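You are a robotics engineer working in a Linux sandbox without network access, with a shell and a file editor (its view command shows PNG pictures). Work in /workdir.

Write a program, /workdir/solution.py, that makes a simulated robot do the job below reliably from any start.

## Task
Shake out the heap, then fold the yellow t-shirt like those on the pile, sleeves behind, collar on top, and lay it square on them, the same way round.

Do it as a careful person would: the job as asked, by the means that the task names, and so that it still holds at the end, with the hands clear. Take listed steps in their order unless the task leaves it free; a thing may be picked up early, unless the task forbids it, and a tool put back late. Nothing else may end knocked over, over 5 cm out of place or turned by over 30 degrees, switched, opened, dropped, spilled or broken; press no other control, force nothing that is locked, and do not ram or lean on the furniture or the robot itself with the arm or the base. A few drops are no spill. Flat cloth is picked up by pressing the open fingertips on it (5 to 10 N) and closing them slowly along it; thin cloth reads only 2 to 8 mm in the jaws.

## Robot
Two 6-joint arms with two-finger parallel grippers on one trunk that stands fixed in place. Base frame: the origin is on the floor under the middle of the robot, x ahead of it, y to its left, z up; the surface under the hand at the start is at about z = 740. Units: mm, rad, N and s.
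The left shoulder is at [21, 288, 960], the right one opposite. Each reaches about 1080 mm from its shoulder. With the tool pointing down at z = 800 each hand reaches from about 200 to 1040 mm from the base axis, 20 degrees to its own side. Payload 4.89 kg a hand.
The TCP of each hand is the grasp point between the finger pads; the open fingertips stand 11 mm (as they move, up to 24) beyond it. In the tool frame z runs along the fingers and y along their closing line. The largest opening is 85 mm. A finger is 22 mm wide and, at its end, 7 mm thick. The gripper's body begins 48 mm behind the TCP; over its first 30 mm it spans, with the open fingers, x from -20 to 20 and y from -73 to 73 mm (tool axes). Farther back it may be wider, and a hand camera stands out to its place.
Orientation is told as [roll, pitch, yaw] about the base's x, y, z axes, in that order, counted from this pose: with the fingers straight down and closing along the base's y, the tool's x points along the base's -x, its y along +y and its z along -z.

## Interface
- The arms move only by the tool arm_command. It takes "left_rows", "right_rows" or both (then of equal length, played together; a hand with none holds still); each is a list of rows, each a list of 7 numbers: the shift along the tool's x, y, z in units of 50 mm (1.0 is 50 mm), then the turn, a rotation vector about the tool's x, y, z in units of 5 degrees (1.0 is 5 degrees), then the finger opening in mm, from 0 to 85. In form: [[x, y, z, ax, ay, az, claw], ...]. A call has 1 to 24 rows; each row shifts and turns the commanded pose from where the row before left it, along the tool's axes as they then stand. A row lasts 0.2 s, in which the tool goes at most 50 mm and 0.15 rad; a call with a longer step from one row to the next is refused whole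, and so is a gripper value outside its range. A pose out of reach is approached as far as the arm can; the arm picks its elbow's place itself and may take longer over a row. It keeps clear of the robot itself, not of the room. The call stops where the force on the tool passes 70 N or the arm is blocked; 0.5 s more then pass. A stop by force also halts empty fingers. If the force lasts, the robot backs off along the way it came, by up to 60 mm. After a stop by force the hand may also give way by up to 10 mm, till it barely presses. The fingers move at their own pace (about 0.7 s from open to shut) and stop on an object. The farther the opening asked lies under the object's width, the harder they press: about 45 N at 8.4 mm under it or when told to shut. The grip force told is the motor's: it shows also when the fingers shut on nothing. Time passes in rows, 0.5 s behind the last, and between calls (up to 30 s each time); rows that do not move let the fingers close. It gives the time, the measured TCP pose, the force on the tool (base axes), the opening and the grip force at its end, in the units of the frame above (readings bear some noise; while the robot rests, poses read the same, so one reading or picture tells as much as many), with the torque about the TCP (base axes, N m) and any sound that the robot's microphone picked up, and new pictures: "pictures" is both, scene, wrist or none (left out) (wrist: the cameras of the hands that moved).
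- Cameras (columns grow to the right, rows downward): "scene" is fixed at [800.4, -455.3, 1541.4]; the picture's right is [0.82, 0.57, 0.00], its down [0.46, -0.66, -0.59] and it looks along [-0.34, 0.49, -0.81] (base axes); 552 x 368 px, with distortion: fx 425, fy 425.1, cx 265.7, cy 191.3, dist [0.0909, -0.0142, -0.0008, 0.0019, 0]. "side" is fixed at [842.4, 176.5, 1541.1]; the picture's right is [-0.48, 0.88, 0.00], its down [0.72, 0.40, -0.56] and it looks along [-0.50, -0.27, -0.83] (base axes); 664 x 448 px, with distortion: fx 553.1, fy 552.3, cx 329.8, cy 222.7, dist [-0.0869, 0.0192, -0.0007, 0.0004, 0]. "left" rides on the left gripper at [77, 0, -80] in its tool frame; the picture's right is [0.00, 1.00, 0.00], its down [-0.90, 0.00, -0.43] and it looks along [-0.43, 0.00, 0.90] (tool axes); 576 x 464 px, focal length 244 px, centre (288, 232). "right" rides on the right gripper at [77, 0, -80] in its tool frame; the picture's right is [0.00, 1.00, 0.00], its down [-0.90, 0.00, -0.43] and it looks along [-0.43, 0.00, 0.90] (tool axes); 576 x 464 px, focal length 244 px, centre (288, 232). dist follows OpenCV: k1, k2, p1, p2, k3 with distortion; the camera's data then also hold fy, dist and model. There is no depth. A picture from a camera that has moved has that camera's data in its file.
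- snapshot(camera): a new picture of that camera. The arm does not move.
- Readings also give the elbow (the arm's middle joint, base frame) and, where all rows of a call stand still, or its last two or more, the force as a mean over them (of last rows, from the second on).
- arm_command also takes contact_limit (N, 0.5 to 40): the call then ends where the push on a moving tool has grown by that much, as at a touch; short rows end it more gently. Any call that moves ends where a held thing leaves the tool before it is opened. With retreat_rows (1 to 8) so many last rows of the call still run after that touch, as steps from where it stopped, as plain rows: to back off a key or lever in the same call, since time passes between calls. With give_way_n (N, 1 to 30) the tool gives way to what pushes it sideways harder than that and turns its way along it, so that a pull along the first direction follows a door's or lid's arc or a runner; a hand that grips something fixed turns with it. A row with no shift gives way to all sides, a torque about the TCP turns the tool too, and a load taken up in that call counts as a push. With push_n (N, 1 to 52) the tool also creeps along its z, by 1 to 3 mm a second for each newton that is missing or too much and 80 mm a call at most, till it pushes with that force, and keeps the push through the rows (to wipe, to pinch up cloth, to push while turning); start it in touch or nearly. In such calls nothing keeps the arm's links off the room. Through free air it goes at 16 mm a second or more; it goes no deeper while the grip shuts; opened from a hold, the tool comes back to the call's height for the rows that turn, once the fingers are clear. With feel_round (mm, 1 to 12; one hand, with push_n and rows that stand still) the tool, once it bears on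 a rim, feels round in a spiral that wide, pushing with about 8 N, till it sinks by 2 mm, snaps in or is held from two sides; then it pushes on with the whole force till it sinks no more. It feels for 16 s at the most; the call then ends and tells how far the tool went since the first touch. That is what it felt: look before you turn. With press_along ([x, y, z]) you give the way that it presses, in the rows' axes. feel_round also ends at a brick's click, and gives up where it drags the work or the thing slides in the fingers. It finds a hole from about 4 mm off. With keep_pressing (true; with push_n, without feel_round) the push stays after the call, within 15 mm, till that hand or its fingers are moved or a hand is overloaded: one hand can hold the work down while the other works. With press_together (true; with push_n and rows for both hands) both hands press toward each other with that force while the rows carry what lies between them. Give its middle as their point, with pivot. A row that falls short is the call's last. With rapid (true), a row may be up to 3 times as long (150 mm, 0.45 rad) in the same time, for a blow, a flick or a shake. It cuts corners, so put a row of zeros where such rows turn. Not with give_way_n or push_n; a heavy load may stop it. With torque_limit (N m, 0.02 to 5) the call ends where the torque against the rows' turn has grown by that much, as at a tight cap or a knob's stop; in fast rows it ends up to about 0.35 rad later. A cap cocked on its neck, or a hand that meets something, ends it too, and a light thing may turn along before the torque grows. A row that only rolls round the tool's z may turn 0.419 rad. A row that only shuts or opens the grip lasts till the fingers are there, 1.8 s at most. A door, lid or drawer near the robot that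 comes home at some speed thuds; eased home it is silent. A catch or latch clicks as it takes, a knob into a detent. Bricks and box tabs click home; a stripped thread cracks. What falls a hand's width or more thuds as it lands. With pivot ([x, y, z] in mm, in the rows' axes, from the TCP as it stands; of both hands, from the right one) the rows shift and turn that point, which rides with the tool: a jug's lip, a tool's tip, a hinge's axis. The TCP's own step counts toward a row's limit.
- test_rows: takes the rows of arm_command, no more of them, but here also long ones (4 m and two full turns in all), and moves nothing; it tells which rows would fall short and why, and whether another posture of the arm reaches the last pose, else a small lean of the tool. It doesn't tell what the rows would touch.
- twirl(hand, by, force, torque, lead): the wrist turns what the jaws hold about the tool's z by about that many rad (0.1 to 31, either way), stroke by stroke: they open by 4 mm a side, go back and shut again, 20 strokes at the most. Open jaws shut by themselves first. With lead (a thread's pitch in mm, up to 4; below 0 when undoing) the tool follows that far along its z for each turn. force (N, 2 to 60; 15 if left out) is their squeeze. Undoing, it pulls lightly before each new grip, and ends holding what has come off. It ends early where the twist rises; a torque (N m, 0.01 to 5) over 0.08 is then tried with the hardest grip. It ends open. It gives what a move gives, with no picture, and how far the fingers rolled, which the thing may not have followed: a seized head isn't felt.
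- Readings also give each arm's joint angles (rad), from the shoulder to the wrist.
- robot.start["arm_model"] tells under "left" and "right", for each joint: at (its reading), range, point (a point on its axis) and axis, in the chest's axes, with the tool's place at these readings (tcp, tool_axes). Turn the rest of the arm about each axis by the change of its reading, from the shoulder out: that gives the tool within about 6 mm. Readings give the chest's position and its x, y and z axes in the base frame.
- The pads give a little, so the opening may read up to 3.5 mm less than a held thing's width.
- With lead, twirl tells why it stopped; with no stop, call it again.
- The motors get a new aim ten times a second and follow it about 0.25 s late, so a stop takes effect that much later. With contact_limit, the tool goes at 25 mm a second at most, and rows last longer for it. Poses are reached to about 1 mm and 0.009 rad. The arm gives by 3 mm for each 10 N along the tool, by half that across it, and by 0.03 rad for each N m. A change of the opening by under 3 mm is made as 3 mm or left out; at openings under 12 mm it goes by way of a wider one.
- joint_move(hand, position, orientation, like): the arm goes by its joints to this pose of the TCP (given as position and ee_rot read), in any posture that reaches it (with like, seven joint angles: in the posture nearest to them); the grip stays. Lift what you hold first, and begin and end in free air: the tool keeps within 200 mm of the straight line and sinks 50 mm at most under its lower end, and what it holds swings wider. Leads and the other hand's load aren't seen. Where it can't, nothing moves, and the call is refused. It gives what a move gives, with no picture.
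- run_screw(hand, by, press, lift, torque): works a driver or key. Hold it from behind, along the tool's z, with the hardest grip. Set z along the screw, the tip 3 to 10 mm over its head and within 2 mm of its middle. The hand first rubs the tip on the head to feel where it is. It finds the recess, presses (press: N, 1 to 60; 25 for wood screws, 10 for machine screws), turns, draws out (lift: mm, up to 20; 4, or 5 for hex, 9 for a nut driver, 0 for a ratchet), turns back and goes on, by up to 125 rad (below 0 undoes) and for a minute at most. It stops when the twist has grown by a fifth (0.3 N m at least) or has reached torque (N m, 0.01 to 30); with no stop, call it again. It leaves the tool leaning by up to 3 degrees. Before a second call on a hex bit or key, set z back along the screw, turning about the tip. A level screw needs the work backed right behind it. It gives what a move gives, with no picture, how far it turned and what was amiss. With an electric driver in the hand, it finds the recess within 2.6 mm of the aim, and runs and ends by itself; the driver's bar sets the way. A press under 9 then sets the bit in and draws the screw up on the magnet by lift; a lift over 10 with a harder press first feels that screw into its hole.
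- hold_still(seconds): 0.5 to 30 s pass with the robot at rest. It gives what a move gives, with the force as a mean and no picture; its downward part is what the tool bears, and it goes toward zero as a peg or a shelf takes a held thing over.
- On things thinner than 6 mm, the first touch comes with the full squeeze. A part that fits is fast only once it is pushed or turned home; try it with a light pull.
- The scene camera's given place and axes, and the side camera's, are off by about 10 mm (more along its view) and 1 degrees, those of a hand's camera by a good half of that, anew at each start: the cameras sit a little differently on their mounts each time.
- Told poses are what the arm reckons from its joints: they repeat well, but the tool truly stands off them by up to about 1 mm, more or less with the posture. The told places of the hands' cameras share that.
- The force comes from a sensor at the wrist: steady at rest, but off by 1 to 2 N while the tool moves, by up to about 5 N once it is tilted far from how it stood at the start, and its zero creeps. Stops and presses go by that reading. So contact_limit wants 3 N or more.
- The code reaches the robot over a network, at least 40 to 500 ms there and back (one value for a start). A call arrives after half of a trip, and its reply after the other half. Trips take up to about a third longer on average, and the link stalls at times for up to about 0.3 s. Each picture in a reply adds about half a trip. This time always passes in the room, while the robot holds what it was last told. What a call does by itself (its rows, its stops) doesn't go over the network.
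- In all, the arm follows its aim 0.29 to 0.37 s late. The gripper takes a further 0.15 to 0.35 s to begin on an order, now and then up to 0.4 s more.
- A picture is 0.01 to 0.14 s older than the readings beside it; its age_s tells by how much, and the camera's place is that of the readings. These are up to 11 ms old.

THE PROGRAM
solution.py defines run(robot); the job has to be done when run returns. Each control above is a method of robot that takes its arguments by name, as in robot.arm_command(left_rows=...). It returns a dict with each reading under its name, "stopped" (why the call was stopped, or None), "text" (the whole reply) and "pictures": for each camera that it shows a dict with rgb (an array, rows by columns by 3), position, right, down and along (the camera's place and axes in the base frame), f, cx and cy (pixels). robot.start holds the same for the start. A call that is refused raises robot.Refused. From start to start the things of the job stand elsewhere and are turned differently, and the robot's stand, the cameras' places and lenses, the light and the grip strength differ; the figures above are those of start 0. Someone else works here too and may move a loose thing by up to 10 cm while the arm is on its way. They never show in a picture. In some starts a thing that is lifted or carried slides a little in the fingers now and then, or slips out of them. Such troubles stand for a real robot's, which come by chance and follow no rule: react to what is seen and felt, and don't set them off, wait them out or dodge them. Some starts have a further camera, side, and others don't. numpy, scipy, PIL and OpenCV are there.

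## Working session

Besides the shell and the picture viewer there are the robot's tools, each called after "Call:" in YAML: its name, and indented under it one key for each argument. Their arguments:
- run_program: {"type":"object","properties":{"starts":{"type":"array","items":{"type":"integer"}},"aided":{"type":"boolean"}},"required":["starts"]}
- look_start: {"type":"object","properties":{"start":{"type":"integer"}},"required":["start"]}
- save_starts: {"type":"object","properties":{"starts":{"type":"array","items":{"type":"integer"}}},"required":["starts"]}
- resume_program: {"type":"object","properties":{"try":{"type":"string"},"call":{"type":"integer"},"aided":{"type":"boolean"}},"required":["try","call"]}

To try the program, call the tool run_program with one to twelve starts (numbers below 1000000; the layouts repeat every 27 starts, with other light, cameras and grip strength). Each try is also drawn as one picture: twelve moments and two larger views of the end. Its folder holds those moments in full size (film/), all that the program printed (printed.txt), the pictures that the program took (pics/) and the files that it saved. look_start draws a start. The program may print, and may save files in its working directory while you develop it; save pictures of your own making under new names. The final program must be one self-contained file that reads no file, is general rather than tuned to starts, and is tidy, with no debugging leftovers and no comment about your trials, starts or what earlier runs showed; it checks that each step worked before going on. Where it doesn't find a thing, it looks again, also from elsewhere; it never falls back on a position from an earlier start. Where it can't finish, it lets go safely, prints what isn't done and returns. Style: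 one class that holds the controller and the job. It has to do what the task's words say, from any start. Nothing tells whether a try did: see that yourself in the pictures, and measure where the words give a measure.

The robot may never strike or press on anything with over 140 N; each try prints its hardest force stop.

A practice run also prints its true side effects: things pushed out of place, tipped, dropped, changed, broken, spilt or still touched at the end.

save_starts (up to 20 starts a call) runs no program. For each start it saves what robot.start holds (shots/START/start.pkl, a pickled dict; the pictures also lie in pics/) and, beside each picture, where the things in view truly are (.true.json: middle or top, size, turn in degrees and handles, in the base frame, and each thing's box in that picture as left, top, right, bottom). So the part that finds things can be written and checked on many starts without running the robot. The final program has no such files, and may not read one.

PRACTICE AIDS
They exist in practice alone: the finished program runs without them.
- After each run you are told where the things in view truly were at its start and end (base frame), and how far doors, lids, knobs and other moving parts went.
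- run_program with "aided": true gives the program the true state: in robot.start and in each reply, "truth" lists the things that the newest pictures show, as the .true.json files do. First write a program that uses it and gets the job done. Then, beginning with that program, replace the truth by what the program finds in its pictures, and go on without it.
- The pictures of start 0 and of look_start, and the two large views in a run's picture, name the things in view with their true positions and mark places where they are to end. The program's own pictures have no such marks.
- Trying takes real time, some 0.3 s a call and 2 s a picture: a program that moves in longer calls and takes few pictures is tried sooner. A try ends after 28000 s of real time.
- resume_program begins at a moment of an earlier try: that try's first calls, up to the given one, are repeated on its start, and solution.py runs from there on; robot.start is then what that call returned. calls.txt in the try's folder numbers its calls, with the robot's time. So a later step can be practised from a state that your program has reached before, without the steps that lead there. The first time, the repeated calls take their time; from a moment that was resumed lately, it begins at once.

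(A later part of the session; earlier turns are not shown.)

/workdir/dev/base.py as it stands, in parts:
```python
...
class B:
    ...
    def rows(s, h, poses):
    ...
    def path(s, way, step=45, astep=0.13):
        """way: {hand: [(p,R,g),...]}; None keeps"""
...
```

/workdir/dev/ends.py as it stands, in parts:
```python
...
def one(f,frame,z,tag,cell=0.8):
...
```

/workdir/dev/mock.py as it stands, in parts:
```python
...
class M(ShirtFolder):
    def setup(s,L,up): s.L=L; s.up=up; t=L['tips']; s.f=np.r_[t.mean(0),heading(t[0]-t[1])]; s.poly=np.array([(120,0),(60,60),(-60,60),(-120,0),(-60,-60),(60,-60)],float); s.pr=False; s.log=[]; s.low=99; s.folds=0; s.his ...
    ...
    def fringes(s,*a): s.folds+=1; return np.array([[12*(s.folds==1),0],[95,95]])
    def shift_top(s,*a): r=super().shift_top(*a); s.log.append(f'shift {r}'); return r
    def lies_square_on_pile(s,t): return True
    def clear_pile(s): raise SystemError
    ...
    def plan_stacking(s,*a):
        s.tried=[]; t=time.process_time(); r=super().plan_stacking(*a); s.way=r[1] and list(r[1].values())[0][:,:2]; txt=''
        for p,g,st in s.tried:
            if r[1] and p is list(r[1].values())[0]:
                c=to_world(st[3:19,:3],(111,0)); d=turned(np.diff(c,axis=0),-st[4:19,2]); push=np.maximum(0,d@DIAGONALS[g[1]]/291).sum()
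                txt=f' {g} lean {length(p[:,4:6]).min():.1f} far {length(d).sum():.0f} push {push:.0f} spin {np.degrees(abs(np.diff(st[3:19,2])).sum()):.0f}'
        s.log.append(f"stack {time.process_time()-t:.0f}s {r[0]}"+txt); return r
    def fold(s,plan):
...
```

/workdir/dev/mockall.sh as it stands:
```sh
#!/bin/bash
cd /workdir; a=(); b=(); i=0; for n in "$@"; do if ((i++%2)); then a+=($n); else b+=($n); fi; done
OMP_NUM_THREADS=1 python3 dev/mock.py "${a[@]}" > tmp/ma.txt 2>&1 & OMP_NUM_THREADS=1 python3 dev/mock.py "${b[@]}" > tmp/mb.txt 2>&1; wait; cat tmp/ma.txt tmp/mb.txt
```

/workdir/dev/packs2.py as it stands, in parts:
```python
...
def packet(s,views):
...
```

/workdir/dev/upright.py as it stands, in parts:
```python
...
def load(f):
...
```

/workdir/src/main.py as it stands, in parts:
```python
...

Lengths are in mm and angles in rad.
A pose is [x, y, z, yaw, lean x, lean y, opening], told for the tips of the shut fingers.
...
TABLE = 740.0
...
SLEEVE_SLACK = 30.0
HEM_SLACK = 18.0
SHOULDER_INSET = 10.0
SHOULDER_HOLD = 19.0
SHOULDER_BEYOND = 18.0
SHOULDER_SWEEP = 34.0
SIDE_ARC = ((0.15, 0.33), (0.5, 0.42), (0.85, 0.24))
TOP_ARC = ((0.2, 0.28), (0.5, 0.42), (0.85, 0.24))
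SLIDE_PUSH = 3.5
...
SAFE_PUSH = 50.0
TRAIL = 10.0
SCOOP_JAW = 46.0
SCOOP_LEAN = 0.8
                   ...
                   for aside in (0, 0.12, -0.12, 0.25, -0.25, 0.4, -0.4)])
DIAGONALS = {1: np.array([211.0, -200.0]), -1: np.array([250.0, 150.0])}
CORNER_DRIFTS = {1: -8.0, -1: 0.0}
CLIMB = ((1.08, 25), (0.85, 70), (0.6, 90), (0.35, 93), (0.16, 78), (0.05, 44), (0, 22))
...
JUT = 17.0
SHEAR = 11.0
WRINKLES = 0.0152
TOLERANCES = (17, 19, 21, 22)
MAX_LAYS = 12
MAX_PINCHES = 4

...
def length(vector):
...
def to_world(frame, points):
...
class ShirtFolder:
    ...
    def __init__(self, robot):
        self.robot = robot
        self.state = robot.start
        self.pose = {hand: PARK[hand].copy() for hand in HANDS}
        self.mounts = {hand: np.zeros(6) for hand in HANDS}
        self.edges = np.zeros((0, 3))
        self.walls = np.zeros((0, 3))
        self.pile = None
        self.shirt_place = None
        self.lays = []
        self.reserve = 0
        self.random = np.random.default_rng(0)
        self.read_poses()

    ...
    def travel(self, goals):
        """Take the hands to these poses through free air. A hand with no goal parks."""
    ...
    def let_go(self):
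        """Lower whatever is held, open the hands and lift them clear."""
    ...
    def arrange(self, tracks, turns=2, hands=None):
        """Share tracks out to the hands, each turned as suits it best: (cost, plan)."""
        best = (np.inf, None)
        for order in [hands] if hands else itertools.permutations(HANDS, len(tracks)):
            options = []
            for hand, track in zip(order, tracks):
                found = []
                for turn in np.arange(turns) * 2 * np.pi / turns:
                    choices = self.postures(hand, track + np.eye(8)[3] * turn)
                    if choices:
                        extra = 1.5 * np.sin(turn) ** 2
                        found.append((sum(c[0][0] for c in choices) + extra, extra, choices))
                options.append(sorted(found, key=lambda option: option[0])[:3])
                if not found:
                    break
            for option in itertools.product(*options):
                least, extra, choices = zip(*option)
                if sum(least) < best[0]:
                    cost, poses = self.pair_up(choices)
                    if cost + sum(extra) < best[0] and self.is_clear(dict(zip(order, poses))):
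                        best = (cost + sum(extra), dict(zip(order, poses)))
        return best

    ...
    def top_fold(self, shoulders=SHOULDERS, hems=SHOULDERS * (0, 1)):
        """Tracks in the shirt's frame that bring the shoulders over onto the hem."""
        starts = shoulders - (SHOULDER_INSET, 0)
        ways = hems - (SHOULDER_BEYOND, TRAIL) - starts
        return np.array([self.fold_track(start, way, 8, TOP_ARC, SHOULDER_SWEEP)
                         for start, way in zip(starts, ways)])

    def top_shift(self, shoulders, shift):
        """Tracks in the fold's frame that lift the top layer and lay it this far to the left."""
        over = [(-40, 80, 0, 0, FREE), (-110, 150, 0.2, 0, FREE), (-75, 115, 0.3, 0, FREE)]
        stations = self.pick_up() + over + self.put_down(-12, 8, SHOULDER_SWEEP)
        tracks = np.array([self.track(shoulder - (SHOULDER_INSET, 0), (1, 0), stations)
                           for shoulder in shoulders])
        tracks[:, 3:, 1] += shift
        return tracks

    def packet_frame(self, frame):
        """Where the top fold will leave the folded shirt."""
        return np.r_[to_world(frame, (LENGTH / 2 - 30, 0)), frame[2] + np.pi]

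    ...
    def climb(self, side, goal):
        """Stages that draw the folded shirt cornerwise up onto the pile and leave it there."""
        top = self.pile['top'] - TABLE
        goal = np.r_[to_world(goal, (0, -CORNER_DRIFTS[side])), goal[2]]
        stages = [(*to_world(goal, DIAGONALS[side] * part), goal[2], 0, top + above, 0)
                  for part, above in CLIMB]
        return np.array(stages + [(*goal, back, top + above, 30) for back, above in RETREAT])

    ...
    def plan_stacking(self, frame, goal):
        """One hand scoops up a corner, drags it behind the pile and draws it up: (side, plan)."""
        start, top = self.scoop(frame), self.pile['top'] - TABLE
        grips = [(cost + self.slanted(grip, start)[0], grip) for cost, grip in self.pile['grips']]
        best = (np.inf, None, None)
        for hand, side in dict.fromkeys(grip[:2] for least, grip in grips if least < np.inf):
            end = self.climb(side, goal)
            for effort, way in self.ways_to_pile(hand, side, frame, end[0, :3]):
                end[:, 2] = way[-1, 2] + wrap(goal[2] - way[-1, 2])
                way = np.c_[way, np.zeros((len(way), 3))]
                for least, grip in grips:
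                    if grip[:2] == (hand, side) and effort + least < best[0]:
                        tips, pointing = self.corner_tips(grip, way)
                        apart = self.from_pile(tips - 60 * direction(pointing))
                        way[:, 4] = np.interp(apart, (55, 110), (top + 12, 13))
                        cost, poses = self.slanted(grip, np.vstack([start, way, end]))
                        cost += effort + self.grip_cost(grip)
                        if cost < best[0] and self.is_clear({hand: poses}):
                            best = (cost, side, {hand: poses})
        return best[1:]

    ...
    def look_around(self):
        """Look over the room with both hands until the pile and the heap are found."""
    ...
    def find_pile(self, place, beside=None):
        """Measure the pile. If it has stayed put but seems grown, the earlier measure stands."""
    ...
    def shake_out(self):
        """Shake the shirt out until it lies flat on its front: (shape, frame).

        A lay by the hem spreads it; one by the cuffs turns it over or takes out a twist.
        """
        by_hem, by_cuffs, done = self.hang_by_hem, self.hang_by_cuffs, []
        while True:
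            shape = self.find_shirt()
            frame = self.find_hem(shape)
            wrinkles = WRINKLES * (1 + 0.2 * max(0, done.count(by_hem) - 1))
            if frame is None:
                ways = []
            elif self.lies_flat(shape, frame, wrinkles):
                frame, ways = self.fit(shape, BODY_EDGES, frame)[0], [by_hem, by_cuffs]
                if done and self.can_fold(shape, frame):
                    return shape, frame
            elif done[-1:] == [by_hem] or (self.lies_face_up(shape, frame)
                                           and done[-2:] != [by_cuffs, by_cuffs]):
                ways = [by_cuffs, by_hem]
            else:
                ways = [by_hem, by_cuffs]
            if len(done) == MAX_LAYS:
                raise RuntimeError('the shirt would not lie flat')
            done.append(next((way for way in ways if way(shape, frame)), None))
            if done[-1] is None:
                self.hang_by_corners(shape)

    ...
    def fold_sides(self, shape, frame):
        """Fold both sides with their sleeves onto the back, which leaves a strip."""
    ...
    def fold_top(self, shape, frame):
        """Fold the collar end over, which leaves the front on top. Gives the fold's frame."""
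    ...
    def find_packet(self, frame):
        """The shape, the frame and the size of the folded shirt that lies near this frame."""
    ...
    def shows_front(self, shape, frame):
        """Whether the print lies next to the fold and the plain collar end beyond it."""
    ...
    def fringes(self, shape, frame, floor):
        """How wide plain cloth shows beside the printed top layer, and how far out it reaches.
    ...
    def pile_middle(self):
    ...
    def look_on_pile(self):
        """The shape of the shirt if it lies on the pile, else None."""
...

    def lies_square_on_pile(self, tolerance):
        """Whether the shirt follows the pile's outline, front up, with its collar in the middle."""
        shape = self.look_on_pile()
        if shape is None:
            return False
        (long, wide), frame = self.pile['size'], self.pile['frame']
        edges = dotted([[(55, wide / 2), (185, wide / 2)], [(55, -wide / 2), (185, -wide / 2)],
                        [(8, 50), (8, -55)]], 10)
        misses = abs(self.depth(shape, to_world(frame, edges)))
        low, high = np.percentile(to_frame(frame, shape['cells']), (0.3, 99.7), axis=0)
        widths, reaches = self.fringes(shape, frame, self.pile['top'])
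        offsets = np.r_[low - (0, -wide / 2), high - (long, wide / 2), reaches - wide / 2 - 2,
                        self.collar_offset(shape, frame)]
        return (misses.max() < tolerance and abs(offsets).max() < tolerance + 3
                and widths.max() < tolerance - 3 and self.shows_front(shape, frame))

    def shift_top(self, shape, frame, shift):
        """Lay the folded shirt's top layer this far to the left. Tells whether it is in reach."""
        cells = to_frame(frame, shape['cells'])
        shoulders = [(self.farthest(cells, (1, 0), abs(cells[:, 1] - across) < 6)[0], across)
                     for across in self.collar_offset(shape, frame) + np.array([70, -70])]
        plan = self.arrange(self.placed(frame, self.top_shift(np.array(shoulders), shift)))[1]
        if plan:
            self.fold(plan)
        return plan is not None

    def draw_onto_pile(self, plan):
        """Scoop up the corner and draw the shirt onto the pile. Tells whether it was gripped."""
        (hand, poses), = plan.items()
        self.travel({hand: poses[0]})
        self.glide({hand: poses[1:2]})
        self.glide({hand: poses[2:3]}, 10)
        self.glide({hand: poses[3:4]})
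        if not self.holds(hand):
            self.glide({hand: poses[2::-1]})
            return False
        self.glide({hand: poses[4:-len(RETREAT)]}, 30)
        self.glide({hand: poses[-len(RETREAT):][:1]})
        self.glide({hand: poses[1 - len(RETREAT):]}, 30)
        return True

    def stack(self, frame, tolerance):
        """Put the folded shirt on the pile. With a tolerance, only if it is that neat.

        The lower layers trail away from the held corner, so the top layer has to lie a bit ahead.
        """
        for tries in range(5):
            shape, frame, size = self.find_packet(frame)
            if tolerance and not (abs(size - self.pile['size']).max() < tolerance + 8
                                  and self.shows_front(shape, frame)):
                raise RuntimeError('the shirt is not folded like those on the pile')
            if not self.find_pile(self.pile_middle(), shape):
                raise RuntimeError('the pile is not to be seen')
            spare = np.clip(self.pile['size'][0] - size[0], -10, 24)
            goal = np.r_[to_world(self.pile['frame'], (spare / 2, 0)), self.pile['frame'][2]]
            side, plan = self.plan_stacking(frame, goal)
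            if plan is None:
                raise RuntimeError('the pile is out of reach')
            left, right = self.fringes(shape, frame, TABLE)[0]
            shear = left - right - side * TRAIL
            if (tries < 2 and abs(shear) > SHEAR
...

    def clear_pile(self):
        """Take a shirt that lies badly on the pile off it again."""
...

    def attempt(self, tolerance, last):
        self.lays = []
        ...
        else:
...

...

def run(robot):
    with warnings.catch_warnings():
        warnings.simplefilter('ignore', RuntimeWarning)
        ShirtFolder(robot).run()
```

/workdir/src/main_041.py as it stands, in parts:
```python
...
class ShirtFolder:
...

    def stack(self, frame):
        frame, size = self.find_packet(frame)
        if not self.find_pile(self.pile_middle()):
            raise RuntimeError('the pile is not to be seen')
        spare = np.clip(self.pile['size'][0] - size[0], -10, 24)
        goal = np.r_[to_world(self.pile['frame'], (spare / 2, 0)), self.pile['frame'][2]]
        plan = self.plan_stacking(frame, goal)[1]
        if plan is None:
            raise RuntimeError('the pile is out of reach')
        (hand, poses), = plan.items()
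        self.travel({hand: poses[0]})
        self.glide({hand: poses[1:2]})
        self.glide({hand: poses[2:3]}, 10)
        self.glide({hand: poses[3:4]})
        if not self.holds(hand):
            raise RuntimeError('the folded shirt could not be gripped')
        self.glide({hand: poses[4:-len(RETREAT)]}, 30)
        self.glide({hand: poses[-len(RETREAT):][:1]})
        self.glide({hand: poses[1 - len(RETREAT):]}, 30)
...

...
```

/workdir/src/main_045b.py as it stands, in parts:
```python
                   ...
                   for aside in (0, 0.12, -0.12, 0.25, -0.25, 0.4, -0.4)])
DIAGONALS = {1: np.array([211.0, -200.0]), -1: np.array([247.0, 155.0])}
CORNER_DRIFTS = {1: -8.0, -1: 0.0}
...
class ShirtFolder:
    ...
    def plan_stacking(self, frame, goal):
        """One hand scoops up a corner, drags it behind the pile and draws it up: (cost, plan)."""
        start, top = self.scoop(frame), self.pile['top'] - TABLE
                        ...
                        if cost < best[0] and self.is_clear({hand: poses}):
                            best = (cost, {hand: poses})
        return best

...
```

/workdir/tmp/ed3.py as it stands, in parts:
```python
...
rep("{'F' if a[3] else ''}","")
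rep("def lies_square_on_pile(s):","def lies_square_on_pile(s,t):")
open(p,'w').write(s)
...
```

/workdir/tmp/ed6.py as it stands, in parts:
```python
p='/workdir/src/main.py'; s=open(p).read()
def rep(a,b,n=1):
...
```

```bash
cd /workdir; for d in runs/047_*; do echo "== $d"; grep -h "SUM" $d/log.txt | cut -c5-170; done; cat > dev/ends3.py <<'E'
import sys,os,re; sys.path.insert(0,'/workdir/dev')
from ends import *
run=sys.argv[1]; rows=[]
for d in [f'runs/{run}_start{n}' for n in sys.argv[2:]] or sorted(glob.glob(f'runs/{run}_*')):
    ims=[]
    for l in open(d+'/log.txt'):
        if l.startswith('SUM fringes'):
            floor=float(l.split()[2]); f=np.array(re.search(r'frame \[(.*?)\]',l).group(1).split(),float)/(1,1,57.3); k=int(l.split()[-1])
            if floor==740:
                k=max(j for j in range(1,k+1) if length(pickle.load(open(f'{d}/v{j:02d}.pkl','rb'))['place']-to_world(f,(111,0)))<130)
            ims.append(one(f'{d}/v{k:02d}.pkl',f,floor+(18 if floor==740 else 24),d[-3:] if not ims else '',1.3))
    if ims:
        while len(ims)<4: ims.insert(-1,0*ims[0])
        rows.append(np.hstack(ims[-4:]))
if len(rows)%2: rows.append(0*rows[0])
cv2.imwrite('tmp/v.jpg',np.vstack([np.hstack(rows[i:i+2]) for i in range(0,len(rows),2)]))
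E
python3 dev/ends3.py 047
```

```text
== runs/047_start594
strip hem [ 19. -19.   1.  40.]
hem in strip frame [ 23. -17.  13.  67.]
packet [219.7 201.1] [[226, -68], [216, 88], [5, 98], [-3, -98]] 779.0 True
stacking -1  ('right', -1, 1.5, -1) lean 0.6 far 365 push 0 spin -199
fringes 740.0 [  0.  25. 102. 114.] collar 0 frame [ 574.1 -167.9  184.7] pkl 9
shift -18 True
hem in strip frame [ 12. -19.   6.  68.]
packet [216.8 195.4] [[216, 81], [4, 99], [-7, -97], [218, -77]] 779.0 True
stacking -1  ('right', -1, 1.5, -1) lean 0.7 far 375 push 0 spin -195
fringes 740.0 [  7.  12. 104. 108.] collar 6 frame [ 569.3 -170.1  181. ] pkl 11
fringes 774.0 [ 15.   0. 110. 109.] collar -9 frame [ 289.  -486.5  345.7] pkl 12
seen False (array([ -2. , 234.7, -93.1, 102.5]), array([224.4, 185.6]), np.True_)
end box [[4, -89], [218, -94], [222, 84], [17, 98]] neck [232. -11.] top 825.0 open 0.32 blue moved 0.0
== runs/047_start595
strip hem [ 10. -25.  10.  24.]
hem in strip frame [ 10. -23.  11.  22.]
packet [213.  187.4] [[213, 95], [1, 95], [-3, -92], [211, -92]] 777.0 True
stacking -1  ('right', -1, 1.2, -1) lean 0.7 far 486 push 0 spin -178
fringes 740.0 [  0.   0. 100.  97.] collar -6 frame [ 556.1 -107.7  172.1] pkl 10
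shift 12 True
hem in strip frame [  3. -24.   7.  22.]
packet [205.  203.9] [[200, 120], [0, 94], [-3, -93], [216, -75]] 775.0 True
stacking -1  ('right', -1, 1.2, -1) lean 0.7 far 484 push 1 spin -176
fringes 740.0 [  0.   5. 122. 100.] collar 9 frame [ 556.3 -114.6  170.7] pkl 12
fringes 774.0 [  0.   0. 111. 109.] collar -12 frame [ 371.6 -566.3  354.6] pkl 13
seen True (array([  10.5,  228. , -101.1,  100.2]), array([224.4, 185. ]), np.True_)
end box [[8, -89], [221, -97], [226, 107], [28, 92]] neck [233. -12.] top 814.0 open 0.3 blue moved 0.0
== runs/047_start596
strip hem [ -0. -52.  10.  21.]
strip hem [ -4. -49.  12.  38.]
strip hem [  1. -53.  11.  33.]
hem in strip frame [ 12. -47.  29.  43.]
packet [224.6 198.3] [[233, -67], [217, 104], [0, 99], [2, -98]] 778.0 True
stacking -1  ('left', -1, -0.6, 1) lean 0.5 far 514 push 5 spin 126
fringes 740.0 [  0.  20. 105. 112.] collar -12 frame [617.7 344.5 323.2] pkl 12
shift -12 True
hem in strip frame [  6. -47.  25.  44.]
packet [220.2 198.7] [[223, -67], [222, 78], [0, 101], [-3, -98]] 791.0 True
stacking -1  ('left', -1, -0.6, 1) lean 0.8 far 594 push 31 spin 127
fringes 740.0 [  7.   7. 108. 107.] collar 12 frame [619.2 341.4 321.5] pkl 14
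shift 12 True
hem in strip frame [  3. -48.  20.  44.]
packet [214.9 201.7] [[218, -62], [210, 84], [-2, 100], [-2, -98]] 793.0 True
stacking -1  ('left', -1, -0.6, 1) lean 0.8 far 411 push 29 spin 125
fringes 740.0 [  4.   8. 113. 109.] collar 24 frame [619.  334.4 323.7] pkl 16
fringes 772.0 [21.  0. 85. 70.] collar 18 frame [970.5 209.   88.7] pkl 17
seen False (array([ 15.9, 245.8, -89.4,  92.2]), array([224.5, 186.9]), np.False_)
end box [[74, 79], [22, -95], [249, -49], [218, 45]] neck [228. -30.] top 839.0 open 0.2 blue moved 1.0
== runs/047_start597
strip hem [  6. -26.  21.  28.]
hem in strip frame [ 28. -44.  30.  16.]
packet [235.1 187.7] [[231, -87], [233, 86], [6, 93], [8, -93]] 781.0 True
stacking -1  ('right', -1, 0.9, -1) lean 0.7 far 503 push 0 spin -195
fringes 740.0 [ 4.  0. 98. 93.] collar -3 frame [ 614.1 -161.2  181. ] pkl 9
shift 17 False
fringes 776.0 [ 12.   0. 105.  90.] collar 3 frame [ 451.6 -522.2  346. ] pkl 10
seen True (array([ -7.6, 226.6, -99.4, 100.4]), array([223.4, 184.6]), np.True_)
end box [[1, -101], [229, -77], [221, 102], [-7, 89]] neck [233.  -5.] top 821.0 open 0.32 blue moved 0.0
== runs/047_start598
strip hem [ 12. -23.   8.  31.]
strip hem [ 10. -26.   5.  56.]
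hem in strip frame [ 31. -39.  28.  40.]
packet [240.8 188.3] [[231, -73], [240, 101], [0, 99], [-2, -87]] 774.0 True
stacking -1  ('right', -1, 0.0, 1) lean 0.8 far 544 push 30 spin 121
fringes 740.0 [  0.  15. 103. 103.] collar -12 frame [ 728.7 -123.9  273.5] pkl 12
fringes 772.0 [  8.   8. 116.  96.] collar 12 frame [ 872.1 -495.3   34. ] pkl 13
seen False (array([ -0.5, 234.1, -84.8, 115.4]), array([221.6, 187.8]), np.True_)
end box [[2, -88], [234, -70], [233, 113], [-1, 95]] neck [241.   8.] top 816.0 open 0.32 blue moved 1.0
== runs/047_start599
strip hem [ -0. -55.  12.  30.]
hem in strip frame [  5. -56.  16.  43.]
packet [224.  202.4] [[208, 78], [6, 102], [5, -105], [221, -73]] 784.0 True
stacking -1  ('right', -1, 0.3, -1) lean 0.8 far 346 push 3 spin -156
fringes 740.0 [ 10.5  22.  106.  112. ] collar 12 frame [ 635.9 -112.6  217.7] pkl 10
fringes 774.0 [ 17.   8. 113. 100.] collar 24 frame [ 804.2 -525.4   61.6] pkl 11
seen False (array([ -6.9, 211.8, -97.3, 108.3]), array([223.9, 187.7]), np.True_)
end box [[-9, 96], [9, -105], [218, -61], [181, 115]] neck [213.  23.] top 822.0 open 0.31 blue moved 0.0
== runs/047_start600
strip hem [  3. -39.  10.  27.]
hem in strip frame [-21. -30.   1.  48.]
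packet [213.2 206.3] [[4, 99], [6, -95], [210, -67], [203, 120]] 795.0 True
stacking -1  ('right', -1, 0.6, -1) lean 0.8 far 401 push 0 spin -43
fringes 740.0 [  0.   21.7 121.  111. ] collar 21 frame [669.  -89.1 444.6] pkl 9
shift -14 True
hem in strip frame [-29. -31.  -4.  47.]
packet [200.4 217.2] [[-1, 100], [3, -93], [197, -83], [195, 122]] 788.0 True
stacking -1  ('right', -1, 0.6, -1) lean 0.8 far 402 push 0 spin -40
fringes 740.0 [  0.   14.5 126.  111. ] collar 24 frame [668.3 -83.6 441.5] pkl 11
fringes 772.0 [  0.  18. 136. 100.] collar 33 frame [ 847.2 -555.5   41.6] pkl 12
seen False (array([ 11.1, 231.3, -93.8, 121.3]), array([223.2, 188.7]), np.True_)
end box [[36, -87], [228, -69], [226, 135], [33, 108]] neck [232.  39.] top 831.0 open 0.31 blue moved 5.0
== runs/047_start601
strip hem [  4. -29.   7.  18.]
hem in strip frame [  4. -33.   5.  25.]
packet [214.5 184.4] [[1, -94], [217, -93], [212, 96], [-1, 99]] 777.0 True
stacking -1  ('right', -1, 0.9, -1) lean 0.7 far 141 push 0 spin 23
fringes 740.0 [  4.7   3.  100.   96. ] collar 0 frame [610.2 -53.1 345.2] pkl 9
shift 14 True
hem in strip frame [  2. -35.   3.  24.]
packet [210.1 198.3] [[-2, -95], [201, -98], [186, 117], [2, 99]] 782.0 True
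stacking -1  ('right', -1, 0.9, -1) lean 0.7 far 150 push 0 spin 19
fringes 740.0 [  0.   12.7 117.  102. ] collar -3 frame [616.2 -53.9 348.5] pkl 11
fringes 774.0 [  0.    3.7 117.  102. ] collar -12 frame [ 359.6 -436.2    7.4] pkl 12
seen False (array([  6.3, 229.8, -95.8, 108.2]), array([222.2, 184.5]), np.True_)
end box [[25, 103], [5, -82], [228, -92], [216, 116]] neck [236.  -4.] top 819.0 open 0.32 blue moved 0.0
== runs/047_start602
strip hem [  6. -34.   8.  49.]
hem in strip frame [ 10. -24.  21.  59.]
packet [212.6 196.4] [[221, -79], [210, 102], [2, 96], [4, -104]] 774.0 True
stacking -1  ('right', -1, 0.9, -1) lean 0.4 far 169 push 6 spin 161
fringes 740.0 [  0.  13. 107. 109.] collar 12 frame [716.8   9.6 275.8] pkl 13
fringes 770.0 [  0.    7.7  88.  120. ] collar -24 frame [ 784.8 -466.7   76.5] pkl 14
seen False (array([   6.8,  222.9, -108.4,   92.2]), array([226.4, 189.7]), np.True_)
end box [[35, 99], [13, -94], [222, -104], [240, 81]] neck [233. -22.] top 817.0 open 0.3 blue moved 4.0
== runs/047_start603
strip hem [  4. -27.  11.  12.]
hem in strip frame [  8. -83.  16.  16.]
packet [203.7 192.5] [[194, -101], [188, 101], [8, 104], [-2, -95]] 783.0 True
stacking -1  ('left', -1, -0.6, -1) lean 0.7 far 374 push 12 spin 104
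fringes 740.0 [ 15.    3.7 107.  100. ] collar -15 frame [579.3 374.4 354.2] pkl 10
shift 26 True
hem in strip frame [ 19. -29.  21.  -8.]
packet [195.6 195.3] [[197, -93], [191, 91], [8, 98], [-3, -102]] 782.0 True
stacking -1  ('left', -1, -0.6, 1) lean 0.8 far 309 push 22 spin 101
fringes 740.0 [  0.  11. 105. 106.] collar -12 frame [585.9 389.6 355.9] pkl 12
fringes 774.0 [ 10.7   0.   93.  123. ] collar -36 frame [962.8 192.7  97.3] pkl 13
seen False (array([  22.2,  230.4, -112.9,   91.1]), array([223.3, 185.7]), np.True_)
end box [[41, 73], [20, -105], [209, -121], [241, 74]] neck [224. -36.] top 822.0 open 0.27 blue moved 0.0
== runs/047_start604
strip hem [  8. -36.   1.  34.]
hem in strip frame [  2. -53.   5.  24.]
packet [221.3 197.6] [[227, -84], [231, 104], [5, 99], [-6, -99]] 786.0 True
stacking -1  ('right', -1, 0.6, -1) lean 0.8 far 511 push 5 spin 120
fringes 740.0 [  0.   0. 111.  95.] collar -30 frame [744.5 -90.1 284.1] pkl 10
shift 12 True
hem in strip frame [ -7. -60. -19.  16.]
packet [217.6 194.4] [[157, -93], [222, 103], [7, 99], [-5, -99]] 797.0 True
stacking -1  ('right', -1, 0.6, -1) lean 0.8 far 409 push 5 spin 110
fringes 740.0 [  0.   7. 105. 100.] collar -45 frame [ 733.4 -108.8  294.1] pkl 12
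fringes 774.0 [  3.7   0.  110.  108. ] collar -27 frame [ 839.1 -480.2   44.1] pkl 13
seen False (array([  7.8, 238.5, -99.7, 102.1]), array([222.6, 188.3]), np.True_)
end box [[18, -96], [233, -79], [233, 112], [26, 97]] neck [237. -24.] top 827.0 open 0.31 blue moved 0.0
== runs/047_start605
strip hem [  6. -38.   5.  27.]
hem in strip frame [ 17. -38.  17.  33.]
packet [219.5 193. ] [[217, 98], [4, 106], [4, -97], [219, -85]] 778.0 True
stacking -1  ('right', -1, -0.6, -1) lean 0.8 far 418 push 0 spin -139
fringes 740.0 [  0.   0. 100.  96.] collar 6 frame [638.4 -42.3 188.6] pkl 9
shift 12 True
hem in strip frame [ 10. -39.  10.  33.]
packet [213.6 200.2] [[212, 114], [8, 106], [2, -95], [208, -97]] 777.0 True
stacking -1  ('right', -1, -0.6, -1) lean 0.8 far 440 push 1 spin -140
fringes 740.0 [  0.   0. 113. 103.] collar 0 frame [635.9 -44.2 189. ] pkl 11
shift 12 True
hem in strip frame [  3. -39.   4.  32.]
packet [209.2 207. ] [[205, 124], [4, 105], [4, -96], [214, -95]] 777.0 True
stacking -1  ('right', -1, -0.3, -1) lean 0.8 far 429 push 0 spin -139
fringes 740.0 [  0.   3. 123. 100.] collar 33 frame [628.1 -50.4 187.8] pkl 13
fringes 774.0 [  0.   0. 128. 110.] collar 12 frame [ 796.6 -516.5   49.1] pkl 14
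seen False (array([  12.1,  226.2, -101.4,  120.5]), array([223.9, 188.4]), np.True_)
end box [[21, 97], [10, -101], [221, -105], [219, 127]] neck [235.  17.] top 819.0 open 0.32 blue moved 0.0
```

View /workdir/tmp/v.jpg

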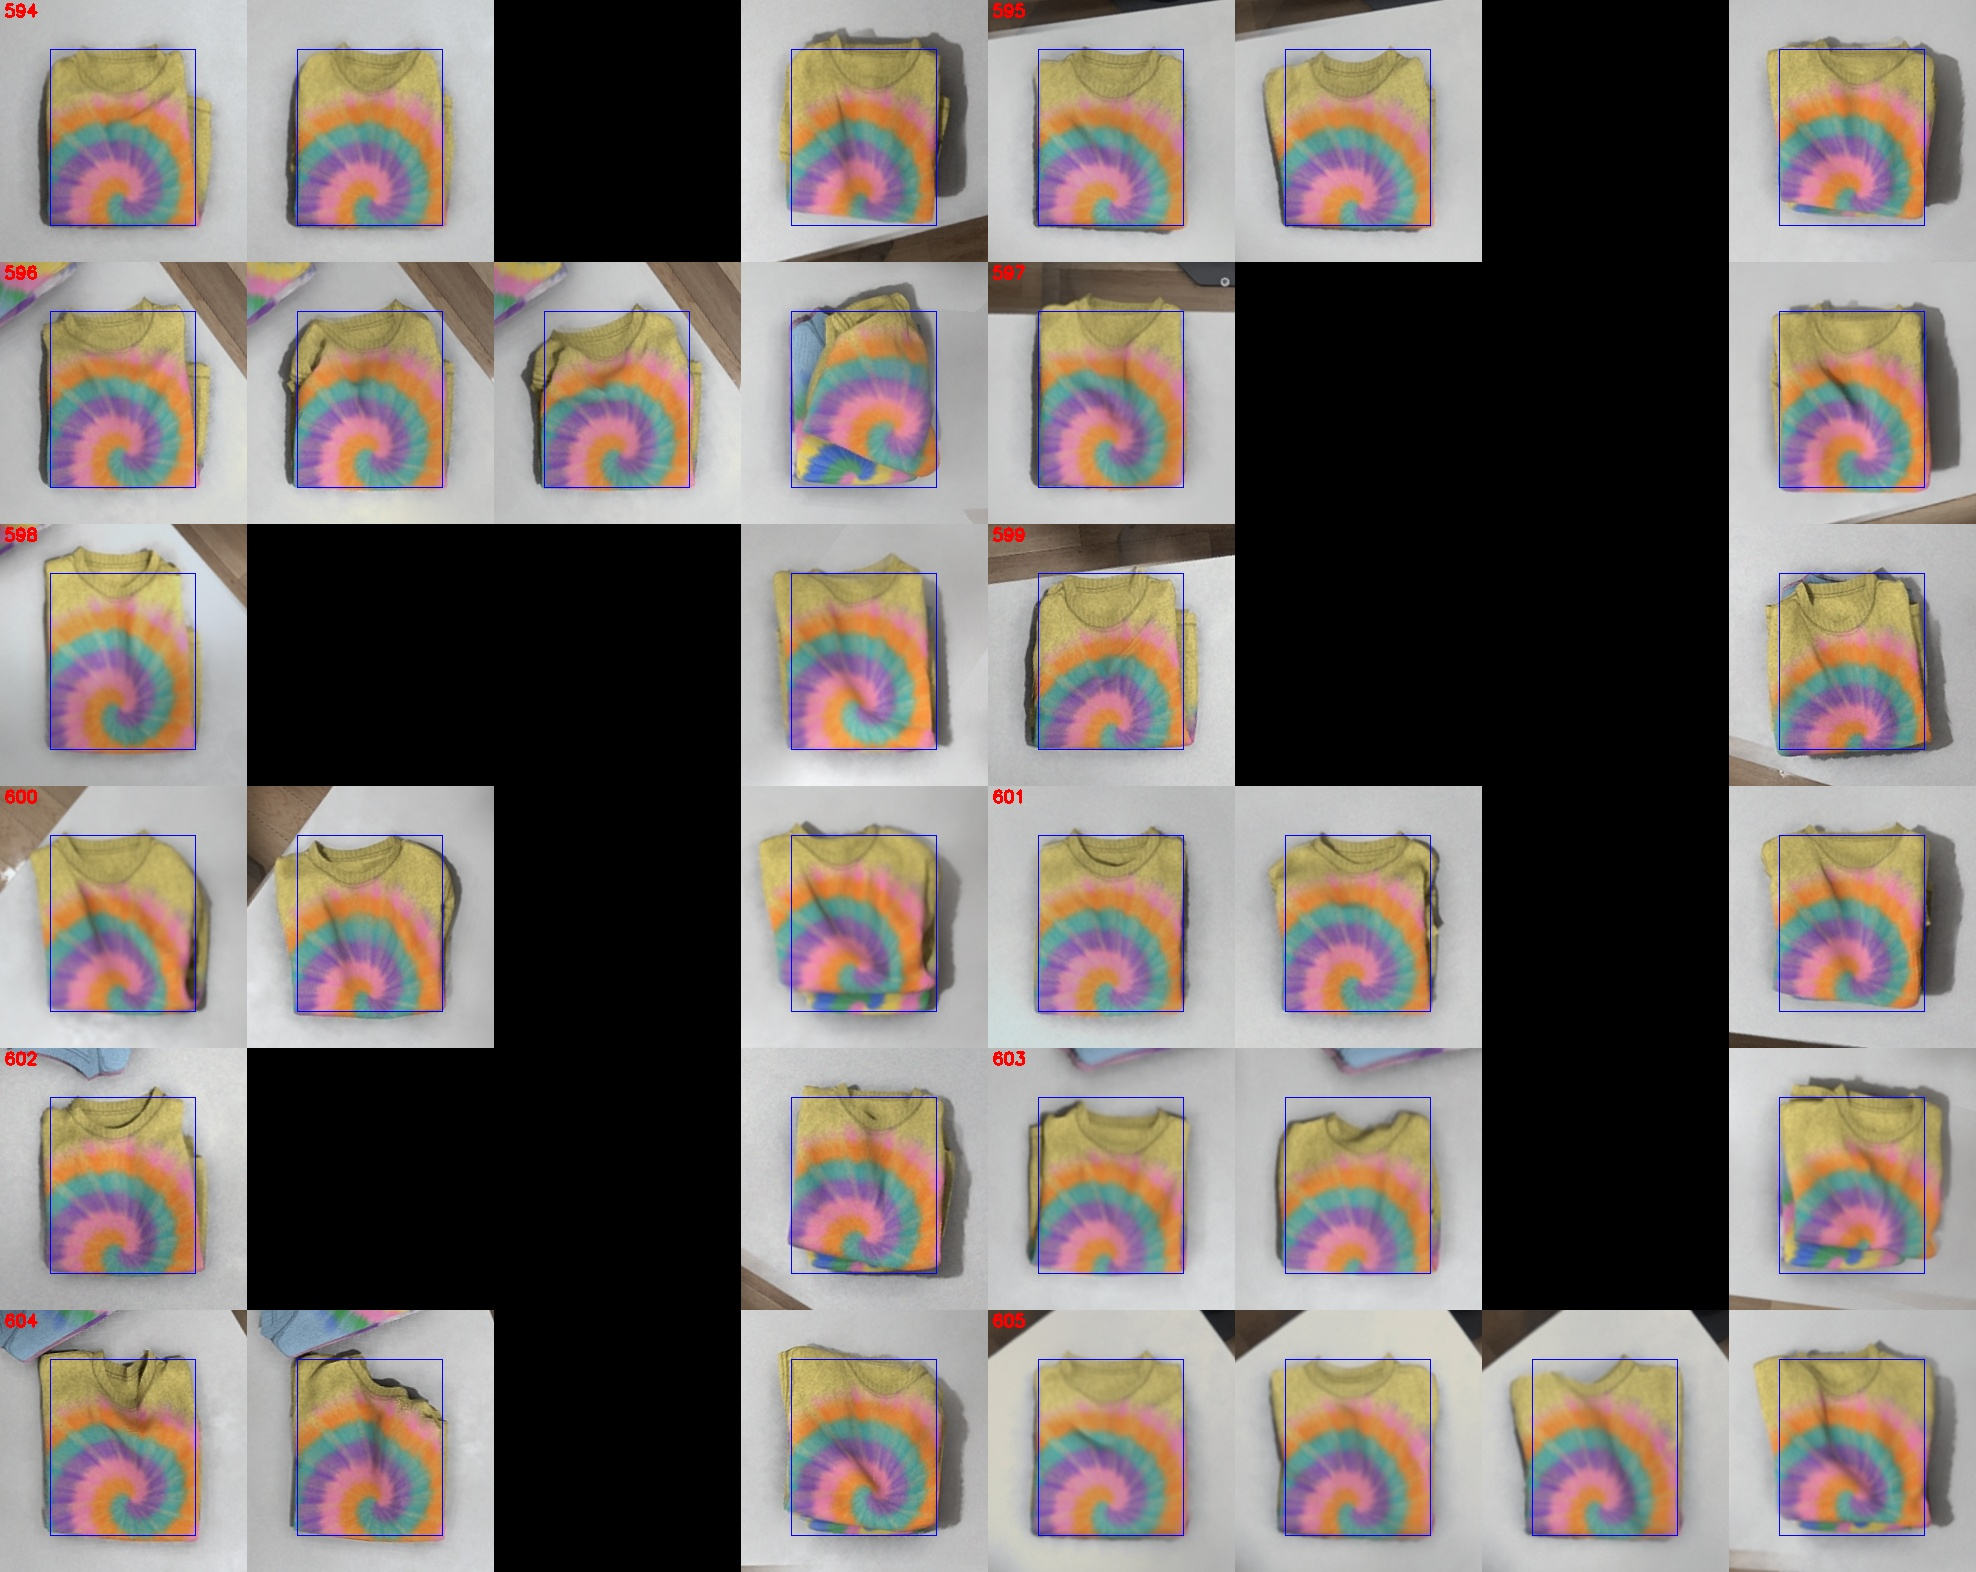

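```bash
cd /workdir; for d in runs/045_* runs/047_*; do echo -n "$(grep -o 't=[0-9]*' $d/log.txt | tail -1 | cut -c3-) $(grep 'END real' $d/log.txt | cut -d' ' -f3) " | awk '{printf "%s/%s=%.1f  ",$2,$1,$2/$1}'; done; echo; cp src/main.py src/main_047.py; python3 - <<'E'
p='src/main.py'
s=open(p).read()
def rep(a,b):
    global s
    assert s.count(a)==1,(s.count(a),a)
    s=s.replace(a,b)
def cut(a,b,new=''):
    global s
    i=s.index(a); j=s.index(b,i); s=s[:i]+new+s[j:]
rep("TOP_ARC = ((0.2, 0.28), (0.5, 0.42), (0.85, 0.24))","TOP_ARC = ((0.23, 0.24), (0.5, 0.38), (0.85, 0.24))")
rep("TRAIL = 10.0\n","")
rep("SHOULDER_BEYOND = 18.0\n","SHOULDER_BEYOND = 22.0\nSHOULDER_ASIDE = 7.0\n")
rep("HEM_SLACK = 18.0","HEM_SLACK = 10.0")
rep("[250.0, 150.0]","[247.0, 155.0]")
rep("CORNER_DRIFTS = {1: -8.0, -1: 0.0}","CORNER_DRIFTS = {1: (5.0, -8.0), -1: (5.0, 0.0)}")
rep("goal = np.r_[to_world(goal, (0, -CORNER_DRIFTS[side])), goal[2]]","goal = np.r_[to_world(goal, np.negative(CORNER_DRIFTS[side])), goal[2]]")
rep("SHEAR = 11.0\n","")
rep("""TOLERANCES = (17, 19, 21, 22)
MAX_LAYS = 12
""","""TOLERANCES = (17, 21)
HALF_TIME, LAST_START, LAST_LAY = 750, 1480, 2000
MAX_ATTEMPTS = 7
MAX_LAYS = 12
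""")
rep("Lengths are in mm and angles in rad.","Lengths are in mm, angles in rad and times in s.")
rep('''        """Tracks in the shirt's frame that bring the shoulders over onto the hem."""
''','''        """Tracks in the shirt's frame that bring the shoulders over onto the hem.

        They land a little aside, since the lower layers trail that way when drawn onto the pile.
        """
''')
rep("(SHOULDER_BEYOND, TRAIL)","(SHOULDER_BEYOND, SHOULDER_ASIDE)")
cut("    def top_shift(self","    def packet_frame(")
cut("    def shift_top(self","    def draw_onto_pile(")
rep("draws it up: (side, plan).","draws it up: (cost, plan).")
rep("best = (np.inf, None, None)","best = (np.inf, None)")
rep("""best = (cost, side, {hand: poses})
        return best[1:]""","""best = (cost, {hand: poses})
        return best""")
rep("""            if len(done) == MAX_LAYS:
""","""            if len(done) == MAX_LAYS or self.state['time_s'] > LAST_LAY:
""")
rep('''    def lies_square_on_pile(self, tolerance):
        """Whether the shirt follows the pile's outline, front up, with its collar in the middle."""
        shape = self.look_on_pile()
''','''    def tolerance(self):
        """How far the fold may be off. It grows as the time for doing it over runs out."""
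        return np.interp(self.state['time_s'], (HALF_TIME, LAST_START), TOLERANCES)

    def can_start_over(self):
        return self.attempts < MAX_ATTEMPTS and self.state['time_s'] < LAST_START

    def is_neat(self, shape, frame, size):
        """Whether the folded shirt is of the pile's size, front up, with nothing sticking out."""
        tolerance = self.tolerance()
        return (abs(size - self.pile['size']).max() < tolerance + 2
                and self.fringes(shape, frame, TABLE)[0].max() < tolerance + 4
                and self.shows_front(shape, frame))

    def lies_square_on_pile(self):
        """Whether the shirt follows the pile's outline, front up, with its collar in the middle."""
        shape, tolerance = self.look_on_pile(), self.tolerance()
''')
rep("widths.max() < tolerance - 3","widths.max() < tolerance - 2")
cut("    def stack(self, frame, tolerance):","    def clear_pile(self):",'''    def stack(self, frame):
        """Put the folded shirt on the pile, unless it had better be folded anew."""
        for _ in range(3):
            shape, frame, size = self.find_packet(frame)
            if self.can_start_over() and not self.is_neat(shape, frame, size):
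                raise RuntimeError('the shirt is not folded neatly')
            if not self.find_pile(self.pile_middle(), shape):
                raise RuntimeError('the pile is not to be seen')
            spare = np.clip(self.pile['size'][0] - size[0], -10, 24)
            goal = np.r_[to_world(self.pile['frame'], (spare / 2, 0)), self.pile['frame'][2]]
            plan = self.plan_stacking(frame, goal)[1]
            if plan is None:
                raise RuntimeError('the pile is out of reach')
            if self.draw_onto_pile(plan):
                return
        raise RuntimeError('the folded shirt could not be gripped')

''')
cut("    def attempt(self, tolerance, last):","\n\ndef run(robot):",'''    def attempt(self):
        self.attempts += 1
        self.lays = []
        if self.pile is None:
            self.look_around()
        else:
            self.clear_pile()
        strip = self.fold_sides(*self.shake_out())
        self.stack(self.fold_top(*strip))
        done = self.lies_square_on_pile()
        self.travel({})
        if not done:
            raise RuntimeError('the shirt does not lie square on the pile')

    def run(self):
        """Do the job, and begin again with the shaking for as long as it comes out badly."""
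        while True:
            try:
                self.attempt()
                return
            except (RuntimeError, ValueError, self.robot.Refused) as trouble:
                again = self.can_start_over()
                print('Starting over:' if again else 'The job is not done:', trouble)
                self.let_go()
                if not again:
                    return
''')
rep("""        self.lays = []
        self.reserve = 0
""","""        self.attempts = 0
        self.lays = []
        self.reserve = 0
""")
open(p,'w').write(s)
p='dev/mock.py'
s=open(p).read()
rep("def lies_square_on_pile(s,t)","def lies_square_on_pile(s)")
rep("""    def shift_top(s,*a): r=super().shift_top(*a); s.log.append(f'shift {r}'); return r
""","")
rep("""{r[0]}"+txt)""","""{r[0]:.0f}"+txt)""")
open(p,'w').write(s)
E
awk 'length>100{print FILENAME": "FNR}' src/main.py; grep -n "TRAIL\|SHEAR\|tolerance" src/main.py; time dev/mockall.sh 0 4 5 18
```

```text
6511/1101=5.9  2231/395=5.6  1176/282=4.2  3526/596=5.9  1860/326=5.7  4382/748=5.9  5360/963=5.6  2484/505=4.9  5265/931=5.7  8434/1605=5.3  7273/1290=5.6  2031/345=5.9  2448/436=5.6  2275/362=6.3  2530/487=5.2  2316/384=6.0  2291/378=6.1  1819/349=5.2  1840/355=5.2  1827/308=5.9  2294/380=6.0  2304/385=6.0  2367/380=6.2  2016/344=5.9  
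1489:    def tolerance(self):
1498:        tolerance = self.tolerance()
1499:        return (abs(size - self.pile['size']).max() < tolerance + 2
1500:                and self.fringes(shape, frame, TABLE)[0].max() < tolerance + 4
1505:        shape, tolerance = self.look_on_pile(), self.tolerance()
1516:        return (misses.max() < tolerance and abs(offsets).max() < tolerance + 3
1517:                and widths.max() < tolerance - 2 and self.shows_front(shape, frame))
4 True sim 244 low 1 2c 4s 14 (610,-250,40) | 2c 2s 15 (835,-25,220) | 2H 8s 43 (785,-300,100) | f2 | f2 | slide 4s 14 (688,-323,84) | f2 | stack 0s 7 ('right', -1, 0.3, 1) lean 0.8 far 511 push 46 spin 130
4 False sim 197 low 6 2c 4s 14 (610,-250,40) | 2H 10s 30 (910,0,220) | f2 | f1 | f1 | f2 | stack 0s 3 ('right', -1, 0.6, -1) lean 0.8 far 268 push 9 spin 8
18 True sim 278 low 2 2c 3s 12 (685,400,170) | 2c 2s 11 (360,425,350) | 2H 24s 47 (735,325,170) | 2H 23s 51 (710,325,170) | f2 | f1 | f1 | f2 | stack 0s 11 ('left', -1, -0.9, 1) lean 0.8 far 412 push 23 spin 173
18 False sim 226 low 8 2c 3s 12 (685,400,170) | 2H 17s 36 (335,400,0) | f2 | f1 | f1 | slide 6s 12 (335,233,1) | f2 | stack 0s 6 ('left', -1, -0.3, -1) lean 0.7 far 481 push 0 spin 91
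0 True sim 195 low 1 2c 10s 1 (510,25,270) | 2H 11s 5 (410,-175,0) | f2 | f2 | f2 | stack 1s 8 ('right', -1, 1.5, -1) lean 0.4 far 320 push 1 spin 193
0 False sim 227 low 1 2c 10s 1 (510,25,270) | 2c 5s 3 (485,-350,70) | 2H 16s 6 (410,-175,0) | f2 | f2 | f2 | stack 0s 8 ('right', -1, 1.5, -1) lean 0.4 far 346 push 0 spin 198
5 True sim 248 low 9 2c 4s 11 (510,-225,50) | 2c 6s 11 (760,25,220) | 2H 13s 15 (760,-250,120) | f2 | f2 | slide 6s 10 (474,-208,50) | f2 | stack 0s 3 ('right', -1, 0.6, -1) lean 0.6 far 328 push 0 spin 169
5 False sim 183 low 0 2c 4s 11 (510,-225,50) | 2H 9s 16 (735,100,240) | f2 | f2 | f2 | stack 0s 1 ('right', -1, 0.6, -1) lean 0.7 far 213 push 0 spin 6
real	2m26.964s
user	4m12.806s
sys	0m0.898s
```

```bash
cd /workdir; cat > dev/check2.py <<'E'
"the program's own checks, replayed on the saved pictures"
import sys; sys.path.insert(0,'/workdir/dev')
from packs2 import *
for d in [f'runs/{sys.argv[1]}_start{n}' for n in sys.argv[2:]]:
    s,V=setup(d); s.state={'time_s':400.0}; s.attempts=1; shape,f=packet(s,V[-6:-4]); s.look_at=lambda p: V[-6:-4]; sh,f,size=s.find_packet(f); neat=s.is_neat(sh,f,size)
    s.look_at=lambda p: V[-2:]
    print(d,neat,s.lies_square_on_pile(),s.can_start_over(),s.fringes(s.look_on_pile(),s.pile['frame'],s.pile['top']).ravel())
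E
python3 dev/check2.py 046 597 598 601 605
```

```text
runs/046_start597 True True True [  0.   0.  95. 105.]
runs/046_start598 False False True [ 28.   0. 110. 121.]
runs/046_start601 True True True [  6.   0. 101. 103.]
runs/046_start605 False False True [ 16.   0. 118.  99.]
```

```bash
cd /workdir; sed -i 's/^SHOULDER_BEYOND = 22.0/SHOULDER_BEYOND = 19.0/' src/main.py; time dev/mockall.sh 2 18 21 19; cp src/main.py solution.py; cp src/main.py src/main_048.py; python3 -m pyflakes solution.py 2>/dev/null
```

```text
18 True sim 305 low 0 2c 3s 12 (685,400,170) | 2c 2s 11 (360,425,350) | 2H 21s 46 (710,325,170) | 2H 21s 50 (710,425,190) | f2 | f1 | f1 | slide 3s 16 (706,223,149) | f2 | stack 1s 19 ('left', 1, 1.5, -1) lean 0.6 far 703 push 30 spin 239
18 False sim 226 low 8 2c 3s 12 (685,400,170) | 2H 17s 35 (335,400,0) | f2 | f1 | f1 | slide 6s 12 (335,233,1) | f2 | stack 0s 6 ('left', -1, -0.3, -1) lean 0.7 far 481 push 0 spin 91
19 True sim 242 low 2 2c 3s 13 (610,-325,50) | 2c 2s 14 (835,-100,220) | 2H 11s 31 (585,-325,40) | f2 | f1 | f1 | f2 | stack 0s 8 ('right', -1, 0.0, -1) lean 0.7 far 410 push 0 spin 158
19 False sim 205 low 1 2c 3s 13 (610,-325,50) | 2H 7s 26 (885,-50,230) | f2 | f1 | f1 | f2 | stack 0s 3 ('right', -1, 0.0, -1) lean 0.8 far 125 push 0 spin 11
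2 True sim 264 low 6 2c 2s 13 (785,375,160) | 2c 2s 14 (460,400,350) | 2H 15s 37 (835,400,180) | f2 | f1 | f1 | slide 2s 14 (807,242,181) | f2 | stack 0s 16 ('left', -1, -0.9, 1) lean 0.8 far 535 push 75 spin 181
2 False sim 262 low 0 2c 2s 13 (785,375,160) | 2H 15s 33 (460,525,330) | 2H 14s 35 (560,575,280) | f2 | f1 | f1 | slide 2s 13 (443,490,-37) | f2 | stack 0s 9 ('left', -1, -0.6, -1) lean 0.8 far 342 push 0 spin 53
21 True sim 238 low 1 2c 2s 11 (735,400,170) | 2c 2s 12 (410,400,350) | 2H 16s 28 (785,350,170) | f2 | f1 | f1 | f2 | stack 0s 11 ('left', -1, -0.9, 1) lean 0.8 far 338 push 20 spin 112
21 False sim 224 low 2 2c 2s 11 (735,400,170) | 2H 23s 29 (335,400,0) | f2 | f1 | f1 | slide 3s 15 (338,255,2) | f2 | stack 0s 10 ('left', -1, -0.9, -1) lean 0.8 far 381 push 0 spin 76
real	2m18.869s
user	4m23.996s
sys	0m0.607s
```

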